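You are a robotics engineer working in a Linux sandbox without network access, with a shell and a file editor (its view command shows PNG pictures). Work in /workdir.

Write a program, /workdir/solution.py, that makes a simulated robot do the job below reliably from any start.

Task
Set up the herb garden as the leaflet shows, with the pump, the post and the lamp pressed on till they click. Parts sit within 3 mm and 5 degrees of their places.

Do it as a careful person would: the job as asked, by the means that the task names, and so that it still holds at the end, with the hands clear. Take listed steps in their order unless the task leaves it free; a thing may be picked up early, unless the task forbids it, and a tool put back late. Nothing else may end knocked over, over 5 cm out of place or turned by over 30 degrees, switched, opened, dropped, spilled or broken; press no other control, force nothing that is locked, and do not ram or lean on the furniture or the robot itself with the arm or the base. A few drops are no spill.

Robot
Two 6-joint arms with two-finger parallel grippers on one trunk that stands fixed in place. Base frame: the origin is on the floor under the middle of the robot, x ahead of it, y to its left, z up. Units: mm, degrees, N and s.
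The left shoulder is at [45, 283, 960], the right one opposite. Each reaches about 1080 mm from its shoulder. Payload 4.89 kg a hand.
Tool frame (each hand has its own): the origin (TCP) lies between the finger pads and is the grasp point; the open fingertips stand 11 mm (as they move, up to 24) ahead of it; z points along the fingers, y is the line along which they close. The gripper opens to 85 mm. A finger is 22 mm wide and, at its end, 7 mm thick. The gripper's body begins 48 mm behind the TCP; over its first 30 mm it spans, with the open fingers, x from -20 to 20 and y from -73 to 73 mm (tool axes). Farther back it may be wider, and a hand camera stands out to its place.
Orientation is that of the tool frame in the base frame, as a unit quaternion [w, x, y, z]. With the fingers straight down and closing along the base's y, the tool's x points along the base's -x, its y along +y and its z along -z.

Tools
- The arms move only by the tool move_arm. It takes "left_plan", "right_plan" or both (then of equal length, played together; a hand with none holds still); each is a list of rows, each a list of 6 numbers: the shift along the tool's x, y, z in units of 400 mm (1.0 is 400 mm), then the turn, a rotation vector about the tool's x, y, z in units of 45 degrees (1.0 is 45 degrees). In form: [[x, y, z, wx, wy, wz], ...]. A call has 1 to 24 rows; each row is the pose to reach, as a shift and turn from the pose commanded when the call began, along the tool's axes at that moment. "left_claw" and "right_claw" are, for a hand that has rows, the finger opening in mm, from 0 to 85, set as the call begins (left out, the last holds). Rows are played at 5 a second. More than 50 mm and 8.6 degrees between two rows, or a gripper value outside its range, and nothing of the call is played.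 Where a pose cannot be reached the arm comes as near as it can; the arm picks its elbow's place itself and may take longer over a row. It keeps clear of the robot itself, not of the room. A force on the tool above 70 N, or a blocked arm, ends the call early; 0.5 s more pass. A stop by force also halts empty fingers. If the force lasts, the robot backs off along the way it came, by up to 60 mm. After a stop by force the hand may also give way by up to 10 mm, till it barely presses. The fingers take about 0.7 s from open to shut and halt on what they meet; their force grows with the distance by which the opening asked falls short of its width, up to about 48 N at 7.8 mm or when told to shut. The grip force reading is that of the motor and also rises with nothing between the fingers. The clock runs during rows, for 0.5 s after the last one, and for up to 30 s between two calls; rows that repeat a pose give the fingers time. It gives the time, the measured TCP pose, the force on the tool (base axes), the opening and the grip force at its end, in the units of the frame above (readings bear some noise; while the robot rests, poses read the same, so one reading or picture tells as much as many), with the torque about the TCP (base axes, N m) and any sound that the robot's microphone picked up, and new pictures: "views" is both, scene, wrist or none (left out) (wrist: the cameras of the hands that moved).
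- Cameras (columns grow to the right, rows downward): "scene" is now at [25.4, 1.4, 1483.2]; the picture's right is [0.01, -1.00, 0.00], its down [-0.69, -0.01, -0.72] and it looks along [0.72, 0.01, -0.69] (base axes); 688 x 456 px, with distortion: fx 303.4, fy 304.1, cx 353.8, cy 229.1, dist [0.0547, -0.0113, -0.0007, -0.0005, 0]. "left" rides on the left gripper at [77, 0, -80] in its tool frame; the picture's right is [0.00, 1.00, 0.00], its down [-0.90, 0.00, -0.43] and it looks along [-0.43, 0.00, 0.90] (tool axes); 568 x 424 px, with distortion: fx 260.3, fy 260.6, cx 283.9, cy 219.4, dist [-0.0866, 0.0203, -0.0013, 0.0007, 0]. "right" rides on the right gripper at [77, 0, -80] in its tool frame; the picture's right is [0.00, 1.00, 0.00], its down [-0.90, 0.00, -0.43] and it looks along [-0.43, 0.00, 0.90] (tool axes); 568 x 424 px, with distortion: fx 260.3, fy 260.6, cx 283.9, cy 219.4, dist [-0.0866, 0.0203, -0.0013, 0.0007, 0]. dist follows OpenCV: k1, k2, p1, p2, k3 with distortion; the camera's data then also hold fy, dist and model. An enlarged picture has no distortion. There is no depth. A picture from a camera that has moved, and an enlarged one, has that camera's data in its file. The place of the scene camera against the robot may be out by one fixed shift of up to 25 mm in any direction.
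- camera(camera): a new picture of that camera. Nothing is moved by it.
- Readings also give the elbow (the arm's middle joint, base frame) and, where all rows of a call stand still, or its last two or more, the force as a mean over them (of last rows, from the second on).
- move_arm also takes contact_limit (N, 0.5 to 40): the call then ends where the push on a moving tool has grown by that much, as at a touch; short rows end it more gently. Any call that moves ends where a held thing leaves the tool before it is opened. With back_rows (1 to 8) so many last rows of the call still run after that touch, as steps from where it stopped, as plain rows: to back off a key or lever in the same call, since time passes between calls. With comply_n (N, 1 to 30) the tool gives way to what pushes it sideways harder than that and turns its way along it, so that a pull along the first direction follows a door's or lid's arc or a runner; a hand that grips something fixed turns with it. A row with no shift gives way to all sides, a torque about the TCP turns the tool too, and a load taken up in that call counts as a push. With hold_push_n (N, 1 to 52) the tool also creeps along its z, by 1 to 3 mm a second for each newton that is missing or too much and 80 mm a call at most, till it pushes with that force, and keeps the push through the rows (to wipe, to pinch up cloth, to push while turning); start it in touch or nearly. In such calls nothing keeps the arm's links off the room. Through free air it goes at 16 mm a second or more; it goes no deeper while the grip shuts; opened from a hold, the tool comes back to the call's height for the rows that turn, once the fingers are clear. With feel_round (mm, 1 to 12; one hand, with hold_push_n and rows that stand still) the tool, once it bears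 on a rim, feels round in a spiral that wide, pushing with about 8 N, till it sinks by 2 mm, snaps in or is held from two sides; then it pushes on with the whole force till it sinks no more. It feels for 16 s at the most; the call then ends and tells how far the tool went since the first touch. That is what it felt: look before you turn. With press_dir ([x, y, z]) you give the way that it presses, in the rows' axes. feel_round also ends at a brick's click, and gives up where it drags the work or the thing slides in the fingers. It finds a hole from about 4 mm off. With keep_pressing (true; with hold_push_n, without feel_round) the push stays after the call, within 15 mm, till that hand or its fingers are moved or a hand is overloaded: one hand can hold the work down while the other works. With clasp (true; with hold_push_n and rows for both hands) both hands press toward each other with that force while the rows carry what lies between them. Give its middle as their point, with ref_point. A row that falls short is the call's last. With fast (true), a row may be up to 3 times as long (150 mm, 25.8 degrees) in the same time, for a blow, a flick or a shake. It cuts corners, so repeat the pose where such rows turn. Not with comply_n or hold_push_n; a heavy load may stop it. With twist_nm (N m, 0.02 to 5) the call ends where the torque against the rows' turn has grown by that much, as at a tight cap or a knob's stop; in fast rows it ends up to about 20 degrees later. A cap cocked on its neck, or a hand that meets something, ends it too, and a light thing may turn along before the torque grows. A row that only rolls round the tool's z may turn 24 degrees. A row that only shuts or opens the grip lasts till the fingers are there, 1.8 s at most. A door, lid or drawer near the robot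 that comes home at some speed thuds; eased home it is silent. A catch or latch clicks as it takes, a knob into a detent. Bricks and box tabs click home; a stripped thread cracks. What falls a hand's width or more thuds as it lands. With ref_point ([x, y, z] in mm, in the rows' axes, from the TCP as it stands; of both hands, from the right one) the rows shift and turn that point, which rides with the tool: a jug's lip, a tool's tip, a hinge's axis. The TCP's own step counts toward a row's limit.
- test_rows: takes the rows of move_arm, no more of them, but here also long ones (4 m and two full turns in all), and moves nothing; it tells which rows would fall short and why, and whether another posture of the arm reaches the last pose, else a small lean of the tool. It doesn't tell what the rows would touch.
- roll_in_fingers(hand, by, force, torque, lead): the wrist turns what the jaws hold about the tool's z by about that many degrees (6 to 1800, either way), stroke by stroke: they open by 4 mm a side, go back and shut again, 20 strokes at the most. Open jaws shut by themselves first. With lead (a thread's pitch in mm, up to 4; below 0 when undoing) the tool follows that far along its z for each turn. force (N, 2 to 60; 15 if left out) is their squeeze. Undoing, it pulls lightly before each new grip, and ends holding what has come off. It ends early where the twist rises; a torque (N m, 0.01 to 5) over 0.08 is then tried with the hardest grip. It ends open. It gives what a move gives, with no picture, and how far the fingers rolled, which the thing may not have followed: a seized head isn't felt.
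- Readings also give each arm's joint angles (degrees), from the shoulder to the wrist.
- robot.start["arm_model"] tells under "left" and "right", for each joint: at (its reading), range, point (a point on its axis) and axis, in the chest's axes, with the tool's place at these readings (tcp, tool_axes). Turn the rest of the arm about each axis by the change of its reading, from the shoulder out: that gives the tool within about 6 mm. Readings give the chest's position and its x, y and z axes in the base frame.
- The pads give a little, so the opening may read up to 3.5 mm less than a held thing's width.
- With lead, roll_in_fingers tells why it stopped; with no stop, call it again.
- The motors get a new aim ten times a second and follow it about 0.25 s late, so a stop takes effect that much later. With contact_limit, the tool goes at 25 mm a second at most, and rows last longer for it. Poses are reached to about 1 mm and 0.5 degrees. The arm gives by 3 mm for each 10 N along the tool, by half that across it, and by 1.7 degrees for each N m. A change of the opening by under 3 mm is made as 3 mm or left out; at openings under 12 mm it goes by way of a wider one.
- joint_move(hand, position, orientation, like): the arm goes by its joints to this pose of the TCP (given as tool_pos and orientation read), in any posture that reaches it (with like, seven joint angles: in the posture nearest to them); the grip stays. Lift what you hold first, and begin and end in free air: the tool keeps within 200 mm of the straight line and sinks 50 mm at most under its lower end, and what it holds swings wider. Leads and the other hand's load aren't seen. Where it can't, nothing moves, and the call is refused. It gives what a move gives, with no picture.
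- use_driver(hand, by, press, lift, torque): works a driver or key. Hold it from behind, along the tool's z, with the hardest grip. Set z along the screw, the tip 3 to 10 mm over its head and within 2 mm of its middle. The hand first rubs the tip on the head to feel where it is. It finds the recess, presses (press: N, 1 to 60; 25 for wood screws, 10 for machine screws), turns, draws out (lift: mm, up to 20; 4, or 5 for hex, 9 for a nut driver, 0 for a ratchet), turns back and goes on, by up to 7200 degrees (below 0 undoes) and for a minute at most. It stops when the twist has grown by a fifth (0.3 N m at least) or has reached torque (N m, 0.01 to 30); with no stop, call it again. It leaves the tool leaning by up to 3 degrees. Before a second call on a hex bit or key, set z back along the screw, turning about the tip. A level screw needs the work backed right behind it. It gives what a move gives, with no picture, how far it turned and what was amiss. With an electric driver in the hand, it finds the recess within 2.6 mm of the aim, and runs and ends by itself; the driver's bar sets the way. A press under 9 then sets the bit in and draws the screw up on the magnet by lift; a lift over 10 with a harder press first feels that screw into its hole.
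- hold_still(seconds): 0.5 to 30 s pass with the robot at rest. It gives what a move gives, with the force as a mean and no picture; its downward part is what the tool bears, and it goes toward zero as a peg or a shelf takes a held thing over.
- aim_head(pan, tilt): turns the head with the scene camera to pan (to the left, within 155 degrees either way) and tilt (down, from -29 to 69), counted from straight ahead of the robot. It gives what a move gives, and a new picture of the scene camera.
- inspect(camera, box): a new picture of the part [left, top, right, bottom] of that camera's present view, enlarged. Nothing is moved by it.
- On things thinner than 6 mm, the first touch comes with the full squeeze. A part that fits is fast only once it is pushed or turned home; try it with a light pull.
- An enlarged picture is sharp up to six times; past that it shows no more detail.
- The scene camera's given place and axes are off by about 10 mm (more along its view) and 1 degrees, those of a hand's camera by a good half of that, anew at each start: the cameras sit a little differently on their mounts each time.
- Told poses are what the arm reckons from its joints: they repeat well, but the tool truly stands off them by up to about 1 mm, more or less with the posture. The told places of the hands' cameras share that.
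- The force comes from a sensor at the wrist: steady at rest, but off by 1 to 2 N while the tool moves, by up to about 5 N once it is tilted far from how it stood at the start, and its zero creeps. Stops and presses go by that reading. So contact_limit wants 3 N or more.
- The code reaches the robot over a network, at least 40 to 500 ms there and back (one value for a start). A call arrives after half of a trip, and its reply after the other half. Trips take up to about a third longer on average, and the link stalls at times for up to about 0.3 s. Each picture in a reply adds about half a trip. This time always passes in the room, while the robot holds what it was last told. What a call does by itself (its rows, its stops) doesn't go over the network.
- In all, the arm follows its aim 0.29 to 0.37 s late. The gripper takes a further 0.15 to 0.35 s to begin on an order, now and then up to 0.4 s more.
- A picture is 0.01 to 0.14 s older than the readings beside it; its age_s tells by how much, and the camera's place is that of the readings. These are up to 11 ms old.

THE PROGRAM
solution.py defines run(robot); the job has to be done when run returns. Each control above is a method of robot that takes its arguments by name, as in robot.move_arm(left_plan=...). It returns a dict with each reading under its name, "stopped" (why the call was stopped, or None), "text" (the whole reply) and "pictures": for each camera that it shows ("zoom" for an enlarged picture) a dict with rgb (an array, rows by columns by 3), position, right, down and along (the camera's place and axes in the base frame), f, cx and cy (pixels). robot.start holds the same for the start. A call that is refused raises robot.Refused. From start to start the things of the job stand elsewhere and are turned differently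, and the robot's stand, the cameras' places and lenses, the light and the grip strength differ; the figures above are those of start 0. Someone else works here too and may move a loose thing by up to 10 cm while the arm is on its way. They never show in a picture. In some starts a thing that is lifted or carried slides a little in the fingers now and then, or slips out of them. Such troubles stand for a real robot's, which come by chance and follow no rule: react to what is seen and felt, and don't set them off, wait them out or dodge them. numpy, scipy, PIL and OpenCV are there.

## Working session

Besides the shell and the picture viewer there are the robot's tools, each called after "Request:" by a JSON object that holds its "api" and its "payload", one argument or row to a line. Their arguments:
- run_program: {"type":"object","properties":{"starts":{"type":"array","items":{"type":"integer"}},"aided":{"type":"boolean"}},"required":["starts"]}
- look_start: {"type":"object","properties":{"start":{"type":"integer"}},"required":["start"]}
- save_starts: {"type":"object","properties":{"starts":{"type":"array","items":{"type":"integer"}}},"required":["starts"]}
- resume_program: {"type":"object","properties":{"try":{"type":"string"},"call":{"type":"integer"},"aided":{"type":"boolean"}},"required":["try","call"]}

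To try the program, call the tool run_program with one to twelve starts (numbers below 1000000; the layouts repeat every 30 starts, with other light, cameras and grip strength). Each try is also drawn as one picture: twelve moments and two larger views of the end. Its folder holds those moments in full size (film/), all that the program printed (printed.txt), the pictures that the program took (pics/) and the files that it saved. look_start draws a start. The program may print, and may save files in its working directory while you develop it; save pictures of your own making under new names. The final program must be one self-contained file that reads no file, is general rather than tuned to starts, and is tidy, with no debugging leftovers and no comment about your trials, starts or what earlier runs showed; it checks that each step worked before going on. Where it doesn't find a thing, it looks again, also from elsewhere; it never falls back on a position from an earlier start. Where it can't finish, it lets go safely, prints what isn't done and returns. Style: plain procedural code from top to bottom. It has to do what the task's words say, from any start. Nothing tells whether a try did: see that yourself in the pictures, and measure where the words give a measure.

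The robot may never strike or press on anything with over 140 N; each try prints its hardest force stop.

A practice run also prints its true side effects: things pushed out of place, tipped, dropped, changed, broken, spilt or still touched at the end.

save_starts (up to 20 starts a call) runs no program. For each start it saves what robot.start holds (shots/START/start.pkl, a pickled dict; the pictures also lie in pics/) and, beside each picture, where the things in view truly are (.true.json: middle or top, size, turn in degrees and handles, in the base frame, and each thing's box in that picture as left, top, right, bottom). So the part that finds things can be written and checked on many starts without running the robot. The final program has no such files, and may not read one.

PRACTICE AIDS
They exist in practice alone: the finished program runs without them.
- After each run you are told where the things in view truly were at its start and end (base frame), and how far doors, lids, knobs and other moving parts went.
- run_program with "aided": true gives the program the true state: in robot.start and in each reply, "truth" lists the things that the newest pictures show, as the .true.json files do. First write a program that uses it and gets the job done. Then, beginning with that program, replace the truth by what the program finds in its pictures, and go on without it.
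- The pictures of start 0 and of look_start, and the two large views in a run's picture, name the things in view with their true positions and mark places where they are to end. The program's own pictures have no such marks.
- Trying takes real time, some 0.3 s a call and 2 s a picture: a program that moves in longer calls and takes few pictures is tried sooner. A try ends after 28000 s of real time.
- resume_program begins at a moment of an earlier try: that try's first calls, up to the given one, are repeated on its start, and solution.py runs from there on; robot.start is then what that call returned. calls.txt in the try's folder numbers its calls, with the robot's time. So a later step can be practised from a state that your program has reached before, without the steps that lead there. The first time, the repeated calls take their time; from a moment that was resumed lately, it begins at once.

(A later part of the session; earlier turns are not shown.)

View /workdir/v/a.png

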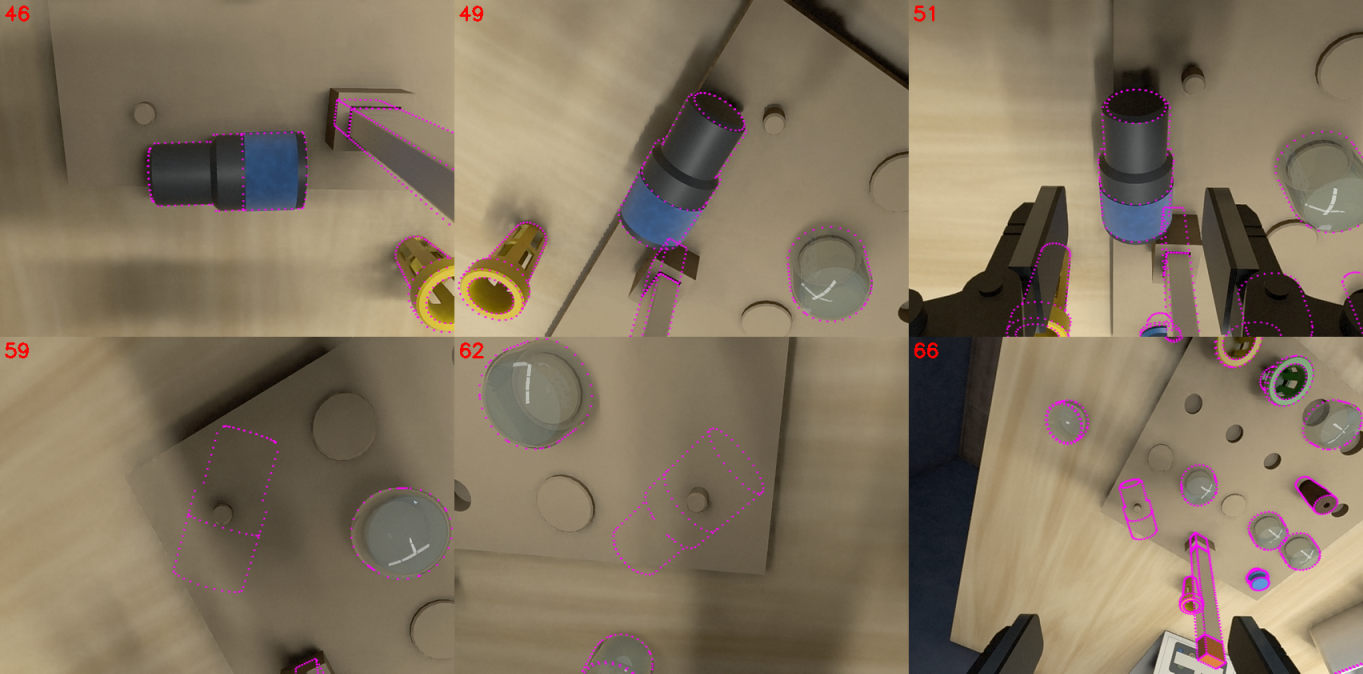

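```bash
cd /workdir; wc src/*.py; ls
```

```text
  305  1769 12694 src/a_base.py
  124   828  6522 src/b_camera.py
  110   806  5778 src/c_fit.py
  175  1337  8917 src/d_things.py
  256  2043 14786 src/e_find.py
  219  1896 12597 src/f_hold.py
  259  1676 12682 src/g_see.py
  271  1833 13485 src/h_do.py
  233  1298 10622 src/i_run.py
 1952 13486 98083 total
__pycache__
aft.sh
build.sh
dev
dev.sh
draw.sh
mk.sh
pics
resume.sh
runs
sheet.sh
shots
solution.py
src
st.sh
start0
tr.sh
v
```

```bash
cd /workdir; cat src/i_run.py; cat src/h_do.py
```

```text
# ---------------------------------------------------------------- bringing the tank within reach

def strain_at(places, usable):
    """For tank poses, how awkward the hands' poses will be when they fit the parts."""
    strains = [least_strain(hand, kind, places @ pose(PLACE[kind]), *usable[kind]) - free
               for hand, kind, free in (('left', 'deck', 24), ('right', 'post', 24), ('left', 'lamp', 26))]
    tools, _, awkward = holds('green')
    strains += [least_strain(hand, 'pump', places @ pose(PLACE['pump']), tools[::24], awkward[::24]) - 12 for hand in SIDE]
    holes = [least_strain('right', 'green', places @ shift(*hole, -44), tools[::24], awkward[::24]) for hole in HOLES + [FILL_HOLE]]
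    return np.maximum(strains + [np.max(holes, 0) - 24], 0).sum(0)


def tank_path(goal):
    start = where('tank')
    angle = yaw_of(inv(start) @ goal)
    return np.array([flat(start[:3, 3] + k * (goal - start)[:3, 3], yaw_of(start) + k * angle) for k in np.linspace(0, 1, 9)])


def tank_hold(goal):
    """The easiest hold by the socket that carries the tank to goal: awkwardness, hand, hold and width."""
    best, path = (99,), tank_path(goal)
    for hand in SIDE:
        solids = obstacles(known(fitted=True))
        for hold, width, awkward in zip(*holds('tank')):
            poses = path @ hold
            if awkward < best[0] and np.abs(np.diff(wrist_spin(hand, poses))).max() < 90 \
                    and room_at(hand, poses, width, 16, solids).min() > 5:
                best = (awkward, hand, hold, width)
    return best


def better_place():
    """The nearest free place for the tank from which all parts can be fitted with ease, or None if it may stay."""
    usable = {}
    for hand, kind in (('left', 'deck'), ('right', 'post'), ('left', 'lamp')):
        merits = hold_options(hand, known(kind)[0])[3]
        tools, _, awkward = holds(kind)
        usable[kind] = tools[merits > merits.max() - 9], awkward[merits > merits.max() - 9]
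    start = where('tank')
    moves = grid(range(-240, 61, 20), range(-140, 141, 20), range(-60, 61, 15))
    costs = 8 + .06 * norm(moves[:, :2], axis=1) + .2 * np.abs(moves[:, 2])
    solids = obstacles(known(fitted=True))[1:] + [solid(where('corner'), (-490, 0, 0), (500, 3000, 3000))]
    balls = balls_of('tank', np.eye(4))[:, :3]
    room = min(gaps(apply(start, balls), solids).min() - 5, 15)
    least, best = strain_at(start[None], usable)[0], None
    for (x, y, angle), cost in zip(moves[np.argsort(costs)], np.sort(costs)):
        goal = shift(x, y, 0) @ start @ turn('z', angle)
        if cost < least and gaps(apply(goal, balls), solids).min() > 26:
            cost += strain_at(goal[None], usable)[0]
            if cost < least and min(gaps(apply(T, balls), solids).min() for T in raised(tank_path(goal), 8)) > room:
                cost += .2 * tank_hold(goal)[0] + 1000 * (tank_hold(goal)[0] > 36)
                least, best = min((least, best), (cost, goal), key=lambda option: option[0])
    return best


def carry_tank(goal):
    """Take the tank by its socket and carry it just clear of the table; tells whether it got there."""
    _, hand, hold, width = tank_hold(goal)
    before = where('tank').copy()
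    measure_garden(hand)
    if difference(before, where('tank'))[0] > 10:
        return False
    travel(hand, backed(where('tank') @ hold, 55), width + 16)
    if fit_garden([snap(hand, apply(where('tank'), SOCKET), 300)]):
        slide(hand, where('tank') @ hold, 4, contact_limit=6)
    if difference(tool(hand), where('tank') @ hold)[0] < 4 and clasp(hand, 'tank', where('tank'), width):
        try:
            slide(hand, raised(tool(hand), 14), 3)
            slide(hand, raised(goal @ hold, 12), 8)
            slide(hand, raised(goal @ hold, -3), 2)
        except RuntimeError as trouble:
            print('Letting go of the tank, as', trouble)
        T = release(hand)
        move_garden('tank', flat((*T[:2, 3], LEVEL['tank']), yaw_of(T)))
    else:
        slide(hand, backed(tool(hand), 55), 12, grip=width + 16)
    measure_garden(hand)
    return sum(difference(goal, where('tank'))) < 8


def shift_tank():
    """Move the open tank a little way if the arms cannot serve it where it stands."""
    for _ in range(4):
        goal = better_place()
        if goal is None or carry_tank(goal):
            return


# ---------------------------------------------------------------- the job

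STEPS = ([('pump', None), ('deck', None)] + list(zip(['green'] * 3 + ['yellow'] * 2, HOLES)) + [('plug', hole) for hole in HOLES]
         + [('dome', hole) for hole in HOLES] + [('cap', FILL_HOLE), ('post', None), ('lamp', None)])


def deck_sits(hand):
    """Look whether the deck lies level on the rim, and follow the tank if it was drawn along. Returns its pose, or None."""
    place = place_of('deck', None)
    pictures = look(hand, place[:3, 3], 260, 380, 2)
    T, score = best_fit(pictures, 'deck', [place], LYING, CLOSE)
    if score < .45 or T[2, 3] > place[2, 3] + 4.5 or angle_between(T[:3, 2], UP) > 1.2:
        return None
    move_garden('tank', flat((*T[:2, 3], LEVEL['tank']), yaw_of(T)))
    return flat(T[:3, 3], yaw_of(T))


def in_place(T, place, height=0):
    """Whether a thing is in a place, judged by a point at some height on its axis."""
    off = apply(T - place, (0, 0, height))
    return max(norm(off[:2]), abs(off[2])) < 3 and angle_between(T[:3, 2], place[:3, 2]) < 4


def sits(hand, kind, hole):
    """Look whether a thing that has been let go sits in its place. Returns its pose, or None."""
    shown = {'plug': 54, 'post': 36}.get(kind, SUNK.get(kind, -999))
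    point = (0, 0, 170 if kind == 'post' else max(shown, 0))
    slack = (1, 1, 1, .5, .5, FIXED if kind in PROFILE else 1)

    def outline(eye):
        rows = outline_of(kind)(eye)
        return rows[rows[:, 2] >= shown - .1]

    for close in (True, False) if kind in SUNK else (False,):
        target = apply(place_of(kind, hole), point)
        pictures = [snap(hand, target, 200)] if close else look(hand, target, 260, 340, 2)
        if not close:
            fit_garden(pictures)
        place = place_of(kind, hole)
        T = refine(pictures, place, outline, slack, CLOSE[1:])
        if support(pictures, T, outline) > .45 and in_place(T, place, point[2]):
            return place
    return None


def set_down(hand):
    """Put a held thing down: a round part on the bare table, any other back where it came from."""
    load = HELD[hand]
    kind = load['kind']
    try:
        goal = resting_place(hand) if kind in PROFILE else load['from'] @ inv(load['pose'])
        travel(hand, raised(goal, 45))
        slide(hand, raised(goal, -8), 3, contact_limit=4)
    except RuntimeError:
        check_grip(hand)
        slide(hand, raised(tool(hand), TABLE - tool(hand)[2, 3]), 4, contact_limit=5)
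        goal = tool(hand)
    release(hand)
    note(kind, goal @ load['pose'])


def unload(hand):
    """Set down what a hand holds; if that has slipped out, draw the fingers clear and return where it was."""
    if not gripping(hand, HELD[hand]['width']):
        return release(hand)[:3, 3]
    set_down(hand)
    return None


def settled(hand, kind, hole):
    """Press a thing home where it needs that, and check that it sits in its place. Returns its pose, or None."""
    if kind in CLICKS and clicked() or kind in ('plug', 'cap') + CLICKS and tamp(hand, kind, hole):
        return place_of(kind, hole)
    return deck_sits(hand) if kind == 'deck' else sits(hand, kind, hole)


def fit(kind, hole):
    """One step of the leaflet: fetch a thing, put it in its place and see that it sits there. Tells whether that is sure."""
    hand = 'left' if kind in ('deck', 'lamp') else 'right'
    spot = None if known(kind, fitted=False) else np.mean(AREA[hand], 0)
    NOW['sounds'].clear()
    for _ in range(12):
        try:
            for holder in list(HELD):
                spot = unload(holder)
                if spot is not None and norm((spot - place_of(kind, hole)[:3, 3])[:2]) < 10:     # it may have dropped in
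                    T = settled(holder, kind, hole)
                    if T is not None:
                        note(kind, T, fitted=True)
                        return True
            if spot is not None:
                search(hand, kind, spot)
            if not known(kind, fitted=False):
                break
            hand, thing = choose(known(kind, fitted=False), place_of(kind, hole))
            spot = middle_of(kind, thing['pose'])
            if kind in ('deck', 'lamp'):
                measure_garden(hand)
            if not pick(hand, thing, place_of(kind, hole)):
                continue
            if way_up(thing['pose']) != 'top' and passable(kind, inv(HELD[hand]['pose']), HELD[hand]['width']):
                hand = hand_over(hand, place_of(kind, hole))
            if kind in PROFILE and not well_held(hand, place_of(kind, hole)):
                continue
            insert(hand, kind, hole)
            thing = note(kind, release(hand))
            T = settled(hand, kind, hole)
            forget([thing])
            count, spot = len(known(kind)), None
            if T is None:
                search(hand, kind, thing['pose'][:3, 3])
                forget([t for t in known(kind, fitted=False) if in_place(t['pose'], place_of(kind, hole))])
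            if len(known(kind)) <= count:
                note(kind, place_of(kind, hole) if T is None else T, fitted=True)
                return T is not None
        except Exception as trouble:
            print('Trying again, as', trouble)
            spot = tool(hand)[:3, 3]
    raise RuntimeError('the %s could not be fitted' % kind)


def run(robot):
    NOW.update(robot.start, robot=robot, sounds=[], missed=[])
    MOUNT.update(left=DRAWN_MOUNT, right=DRAWN_MOUNT)
    checks = []
    try:
        survey()
        for kind, hole in STEPS:
            if kind in ('pump', 'deck'):
                shift_tank()
            checks.append(fit(kind, hole))
    except Exception as trouble:
        print('Stopped, as %s. Not fitted: %s.' % (trouble, ', '.join(kind for kind, _ in STEPS[len(checks):])))
    for hand in SIDE:
        try:
            if hand in HELD:
                unload(hand)
            park(hand)
        except Exception as trouble:
            print('The %s hand stays where it is, as %s.' % (hand, trouble))
    if not all(checks):
        print('Put in, but not seen to sit right: %s.' % ', '.join(step[0] for step, sure in zip(STEPS, checks) if not sure))
    elif len(checks) == len(STEPS):
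        print('The herb garden is set up.')

# ---------------------------------------------------------------- handling

CLICKS = ('pump', 'post', 'lamp')
# How far over its place a thing that has found its opening may first bear, and the pushes that send it home.
SEAT = {'pump': 6.8, 'post': 15, 'lamp': 12, 'cap': 9, 'plug': 12, 'dome': 3.6}
PUSHES = dict.fromkeys(CLICKS, (12, 22, 30, 38, 45, 52)) | {'deck': (6,), 'cap': (20, 32, 46), 'plug': (22, 34, 46)}


def clasp(hand, kind, T, width):
    """Shut the fingers on a thing that stands at T; tells whether they have it."""
    set_grip(hand, width - SQUEEZE.get(kind, width))
    if not gripping(hand, width):
        return False
    held = inv(tool(hand)) @ T
    if kind in PROFILE:     # the jaws draw its axis to their middle
        along = (shift(0, 0, fingertip(width) - 7) - held)[:3, 3] @ held[:3, 2]
        held[1, 3] = -along * held[1, 2]
    HELD[hand] = {'kind': kind, 'pose': held, 'width': width, 'from': T}
    return True


def release(hand):
    """Open the fingers a little and draw them up. Returns the pose at which the thing was let go."""
    load, here = HELD.pop(hand), tool(hand)
    play(hand, [here] * 4 + [backed(here, distance) for distance in (6, 16, 28, 42, 55, 55)], load['width'] + 10)
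    return here @ load['pose']


def choose(things, place):
    """The hand and the thing that are easiest to begin with; what lies on the garden comes first."""
    best = (-np.inf,)
    for thing in [t for t in things if t['pose'][2, 3] > LEVEL['tank']] or things:
        near = 'left' if thing['pose'][1, 3] > 60 else 'right'
        for hand in (near, OTHER[near]):
            merit = hold_options(hand, thing, place)[3].max() - 3 * (way_up(thing['pose']) != 'top') - 4 * (hand != near)
            best = max(best, (merit, hand, thing), key=lambda option: option[0])
            if merit > 0:
                break
        if best[0] > 6:
            break
    return best[1:]


def approach(hand, thing, place, wary):
    """Go just above the best hold on a thing, if wary after a look from around. Returns pose, width and spread, or None."""
    kind, pictures = thing['kind'], []
    if wary:
        span = 200 if kind in PROFILE else 380
        pictures = look(hand, middle_of(kind, thing['pose']), span / 3 + 170, span, 2)
        if not fit_loose(pictures, thing):
            return None
    before = thing['pose']
    hold, width, spread, merit = max(zip(*hold_options(hand, thing, place)), key=lambda option: option[3])
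    if merit < -40:
        raise RuntimeError('there is no room to take the %s' % kind)
    travel(hand, backed(before @ hold, 55), width + spread)
    if fit_loose(pictures + [snap(hand, middle_of(kind, before), 200)], thing) and before[:3, 2] @ thing['pose'][:3, 2] > 0:
        return thing['pose'] @ hold, width, spread
    return None if wary else approach(hand, thing, place, True)


def pick(hand, thing, place):
    """Take a thing up; tells whether the hand has it."""
    kind, T = thing['kind'], thing['pose']
    make_way(hand)
    found = approach(hand, thing, place, kind in ('deck', 'lamp') or way_up(T) != 'top' or in_garden(T))
    if not found:
        return False
    goal, width, spread = found
    play(hand, [backed(goal, distance) for distance in (*range(44, -1, -4), 0)], contact_limit=6)
    if difference(tool(hand), goal)[0] > 4 or not clasp(hand, kind, thing['pose'], width):
        NOW['missed'].append(goal)
        set_grip(hand, width + spread)
        slide(hand, backed(tool(hand), 55), 12)
        return False
    forget([thing])
    slide(hand, raised(tool(hand), 50 if kind == 'post' else 30), 6)
    return True


def press(hand, force, step=np.eye(4), **options):
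    down = tool(hand)[:3, :3].T @ -UP
    act('move_arm', **{hand + '_plan': rows_of(np.array([step] * 7))}, hold_push_n=force, press_dir=down.tolist(), **options)
    check_grip(hand)


def press_home(hand, kind, depth=-np.inf):
    """Press harder and harder, till a click or down to a depth, and make up for the arm's giving way. Returns the height reached."""
    upright, steps = tool(hand), np.eye(4)
    for force in PUSHES[kind]:
        step = inv(tool(hand)) @ raised(upright, (tool(hand) - upright)[2, 3]) if kind in CLICKS else np.eye(4)
        press(hand, force, step)
        steps, reached = steps @ step, tool(hand)[2, 3]
        if clicked() or reached < depth:
            break
    if force > 10:
        press(hand, 3, inv(steps))
    return reached


def clicked():
    return any('snap' in sound or 'click' in sound for sound in NOW['sounds'])


def best_twist(hand, kind, hole):
    """How to turn a held thing about its own axis for its place, so that the hand has room and a view."""
    load = HELD[hand]
    poses, room = placings(hand, kind, place_of(kind, hole), inv(load['pose']), load['width'])
    spins, now = wrist_spin(hand, poses), wrist_spin(hand, tool(hand)[None])
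    view = view_of(place_of(kind, hole)[:3, 3], raised(poses, HOVER[kind]), obstacles()) * (kind == 'pump')
    k = np.argmax(np.minimum(room, 6) + .15 * view - .004 * np.abs(spins - now) - .03 * np.maximum(np.abs(spins) - 130, 0))
    if room[k] < -20:
        raise RuntimeError('the %s hand cannot bring the %s to its place' % (hand, kind))
    return symmetries(kind)[k]


def beside_socket(hand, over):
    """A tool pose near one over the socket, in which the post's foot shows against the table and hides nothing."""
    steps = np.vstack([ring(0, 36, 16)[:, :3], (0, 0, 0)])
    poses = np.array([pose(step) @ over for step in steps])
    ahead = unit((over @ (HELD[hand]['pose'] - DRAWN_MOUNT))[:3, 3] * [1, 1, 0])
    merit = steps @ where('tank')[:3, 1] + 3 * np.minimum(steps @ ahead + 15, 0)
    return poses[np.argmax(merit - 200 * ~reachable(hand, poses, 3))]


def line_up(hand, kind, hole, trust):
    """Bring the held thing just over its place by what the hand's camera shows. Returns the tool's pose for the place."""
    load = HELD[hand]

    def goal():
        return place_of(kind, hole) @ twist @ inv(load['pose'])

    def view(span, trust=trust):
        picture = snap(hand, apply(place_of(kind, hole), (0, 0, HOVER[kind])), span)
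        fit_load(picture, trust)
        return without_load(picture)

    for last in (False, False, True):
        twist = best_twist(hand, kind, hole)
        planned = goal()
        over = raised(planned, ARRIVAL[kind])
        travel(hand, beside_socket(hand, over) if kind == 'post' else over)
        picture = view(260 if kind in SUNK else 400)
        seen = kind == 'lamp' or (fit_seat(picture, kind) if kind == 'deck' else fit_garden([picture]))     # the lamp hides it all
        if not (seen or last):
            measure_garden(hand)
        elif sum(difference(planned, goal())) < 8:
            break
    if kind == 'pump':
        slide(hand, raised(goal(), HOVER[kind]))
        fit_seat(view(180), kind)
    if kind == 'post':
        fit_seat(view(180, 1), kind)
        slide(hand, raised(goal(), ARRIVAL[kind] - 5))
    slide(hand, raised(goal(), HOVER[kind] - 4))
    return goal()


def lower(hand, kind, goal):
    """Lower a held thing until it bears. Returns how high it then stands; what clicks has to meet something."""
    end = {'green': 2, 'yellow': 2, 'plug': 8, 'post': -14}.get(kind, -8 if kind in CLICKS else -2)
    touched = slide(hand, raised(goal, end), 2.6, contact_limit=8 if kind == 'post' else 4)
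    return (tool(hand) - goal)[2, 3] if touched or kind not in CLICKS else np.inf


def insert(hand, kind, hole):
    """Lower the held thing into its place; what clicks is pressed until it does."""
    make_way(hand)
    seat = SEAT.get(kind, 4.5)
    for attempt in range(3):
        goal = line_up(hand, kind, hole, .03 if attempt or kind == 'post' else .12)
        NOW['sounds'].clear()
        height = lower(hand, kind, goal)
        if seat < height < np.inf and kind in ('pump', 'deck', 'cap', 'lamp'):
            press(hand, 9, feel_round=3 + attempt)
            height = (tool(hand) - goal)[2, 3] - 1
        elif attempt:
            for hop in ring(0, 1.2 + attempt, 6)[:, :3]:
                if seat < height < np.inf:
                    slide(hand, raised(pose(hop) @ goal, HOVER[kind] - 4), 4)
                    height = lower(hand, kind, pose(hop) @ goal)
        if height <= seat:
            if kind in CLICKS + ('deck',) and not clicked():
                press_home(hand, kind)
            if kind != 'pump' or clicked() or attempt:
                return
        slide(hand, raised(tool(hand), (goal - tool(hand))[2, 3] + HOVER[kind] + 10), 8)
    raise RuntimeError('the %s does not go into its place' % kind)


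def tamp(hand, kind, hole):
    """Press on the top of a thing with the shut fingers, harder and harder; tells whether it went home."""
    top = {'post': (0, 0, 200), 'lamp': (0, 80, -1.5)}.get(kind) or (0, 0, size_of(kind)[1])
    balls = gripper_balls(0)
    lows = balls[:, :3] @ tool(hand)[:3, :3].T - balls[:, 3:] * UP
    tip = lows[lows[:, 2] < lows[:, 2].min() + 1].mean(0)
    goal = pose(apply(place_of(kind, hole), top) - tip, tool(hand)[:3, :3])
    touched = slide(hand, raised(goal, 24), 6, grip=0, contact_limit=6) or slide(hand, raised(goal, -6), 2, contact_limit=3)
    height = (tool(hand) - goal)[2, 3]
    if touched and height < 2 * SEAT[kind]:
        height = press_home(hand, kind, goal[2, 3] - 5 * (kind in CLICKS)) - goal[2, 3]
    slide(hand, raised(tool(hand), 45), 10)
    return clicked() if kind in CLICKS else -5 < height < 2


def place_of(kind, hole):
    if kind == 'lamp':
        return where('post') @ pose(np.subtract(PLACE['lamp'], PLACE['post']))
    if hole is None:
        return where('tank') @ pose(PLACE[kind])
    return where('deck') @ shift(*hole, -SUNK[kind])


def hand_over(giver, place):
    """Pass a part that is held by its side or foot to the other hand, which takes it by its top."""
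    taker, load = OTHER[giver], HELD[giver]
    kind = load['kind']
    span, spin = (150, FIXED) if kind in PROFILE else (300, 2)
    fit_load(snap(giver, apply(tool(giver), middle_of(kind, load['pose'])), span))
    shown, hold, width = meeting(giver, place)
    travel(giver, shown @ inv(load['pose']))
    travel(taker, tool(giver) @ load['pose'] @ shift(0, 0, 110) @ hold, width + 14)
    for distance in (70, 35):
        T = tool(giver) @ load['pose']
        slide(taker, T @ shift(0, 0, distance) @ hold)
        picture = blanked(snap(taker, middle_of(kind, T), span), finger_bodies(tool(giver), opening(giver)))
        seen = refine([picture], T, outline_of(kind), (3, 3, 2, 2, 2, spin), (16,) + CLOSE)
        load['pose'] = inv(tool(giver)) @ seen
    slide(taker, seen @ hold, 4, contact_limit=6)
    if difference(tool(taker), seen @ hold)[0] > 4 or not clasp(taker, kind, seen, width):
        set_grip(taker, width + 14)
        slide(taker, seen @ shift(0, 0, 110) @ hold, 12)
        raise RuntimeError('the %s hand does not get hold of the %s' % (taker, kind))
    del HELD[giver]
    HELD[taker]['from'] = where('rack') @ HOLDER if kind == 'post' else load['from'] @ OVERTURNED
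    set_grip(giver, load['width'] + 16)
    slide(giver, tool(giver) @ shift(0, 0, -110), 12)
    return taker


def meeting(giver, place):
    """Where to show the held part, and the other hand's hold on it, so that the two hands stay well apart."""
    taker, load = OTHER[giver], HELD[giver]
    kind = load['kind']
    tools, widths, awkward = holds(kind)
    mine, theirs = gripper_balls(load['width'] + 12), gripper_balls(widths[0] + 14)
    apart = hands_apart(kind, inv(load['pose']), load['width'])
    ease = np.minimum(apart, 12) - .15 * awkward - 200 * (apart < 1)
    ease += fitness(kind, placeable(taker, kind, place, tools, widths), awkward).clip(-15 if kind in PROFILE else -200)
    spots = grid((640, 710, 780), (-200, -140, -80, 0, 100, 180), (930, 1000))
    turns = [pointing_down(SIDE[taker] * yaw, lean) @ turn('z', spin) for yaw in (50, 70, 90) for lean in (40, 55, 70, 85) for spin in range(0, 360, 30)]
    poses = np.array([pose(spot) @ A for spot in spots for A in turns])
    poses = poses[reachable(giver, poses, 20, 150) & reachable(giver, poses @ shift(0, 0, -110), 5)]
    poses = poses[clearance(giver, poses, np.vstack([mine, load_balls(giver)]), obstacles() + [CLUTTER]) > 25]
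    ends = (poses @ load['pose'])[:, :3, 3]
    ways = ends[:, None] + np.linspace(0, .8, 9)[:, None] * (tool(giver)[:3, 3] - ends)[:, None]
    safety = .1 * gaps(ways, [solid(where('tank'), (0, 0, 0), (135, 65, 999))]).min(1).clip(-20, 50)
    safety += .06 * np.minimum(ends[:, 0] - where('corner')[0, 3], 150)
    best = (-np.inf,)
    for k in np.argsort(-ease)[:16]:
        near, far = (poses @ load['pose'] @ shift(0, 0, distance) @ tools[k] for distance in (0, 110))
        merit = ease[k] + safety - .1 * np.maximum(angle_between(near[:, :3, 2], -UP), angle_between(poses[:, :3, 2], -UP))
        merit -= .02 * poses[:, 2, 3] + .01 * np.abs(wrist_spin(taker, near)) + .005 * np.abs(wrist_spin(giver, poses))
        merit += .1 * np.minimum(SIDE[giver] * near[:, 1, 2] * 100 - 50, 0)
        merit -= 100 * ~(reachable(taker, near, 20, 150) & reachable(taker, far, 5, 160))
        merit -= 100 * (clearance(taker, near, theirs, obstacles() + [CLUTTER]) < 25)
        best = max(best, (merit.max(), poses[merit.argmax()] @ load['pose'], tools[k], widths[k]), key=lambda option: option[0])
    if best[0] < -100:
        raise RuntimeError('the hands cannot meet')
    return best[1:]
```

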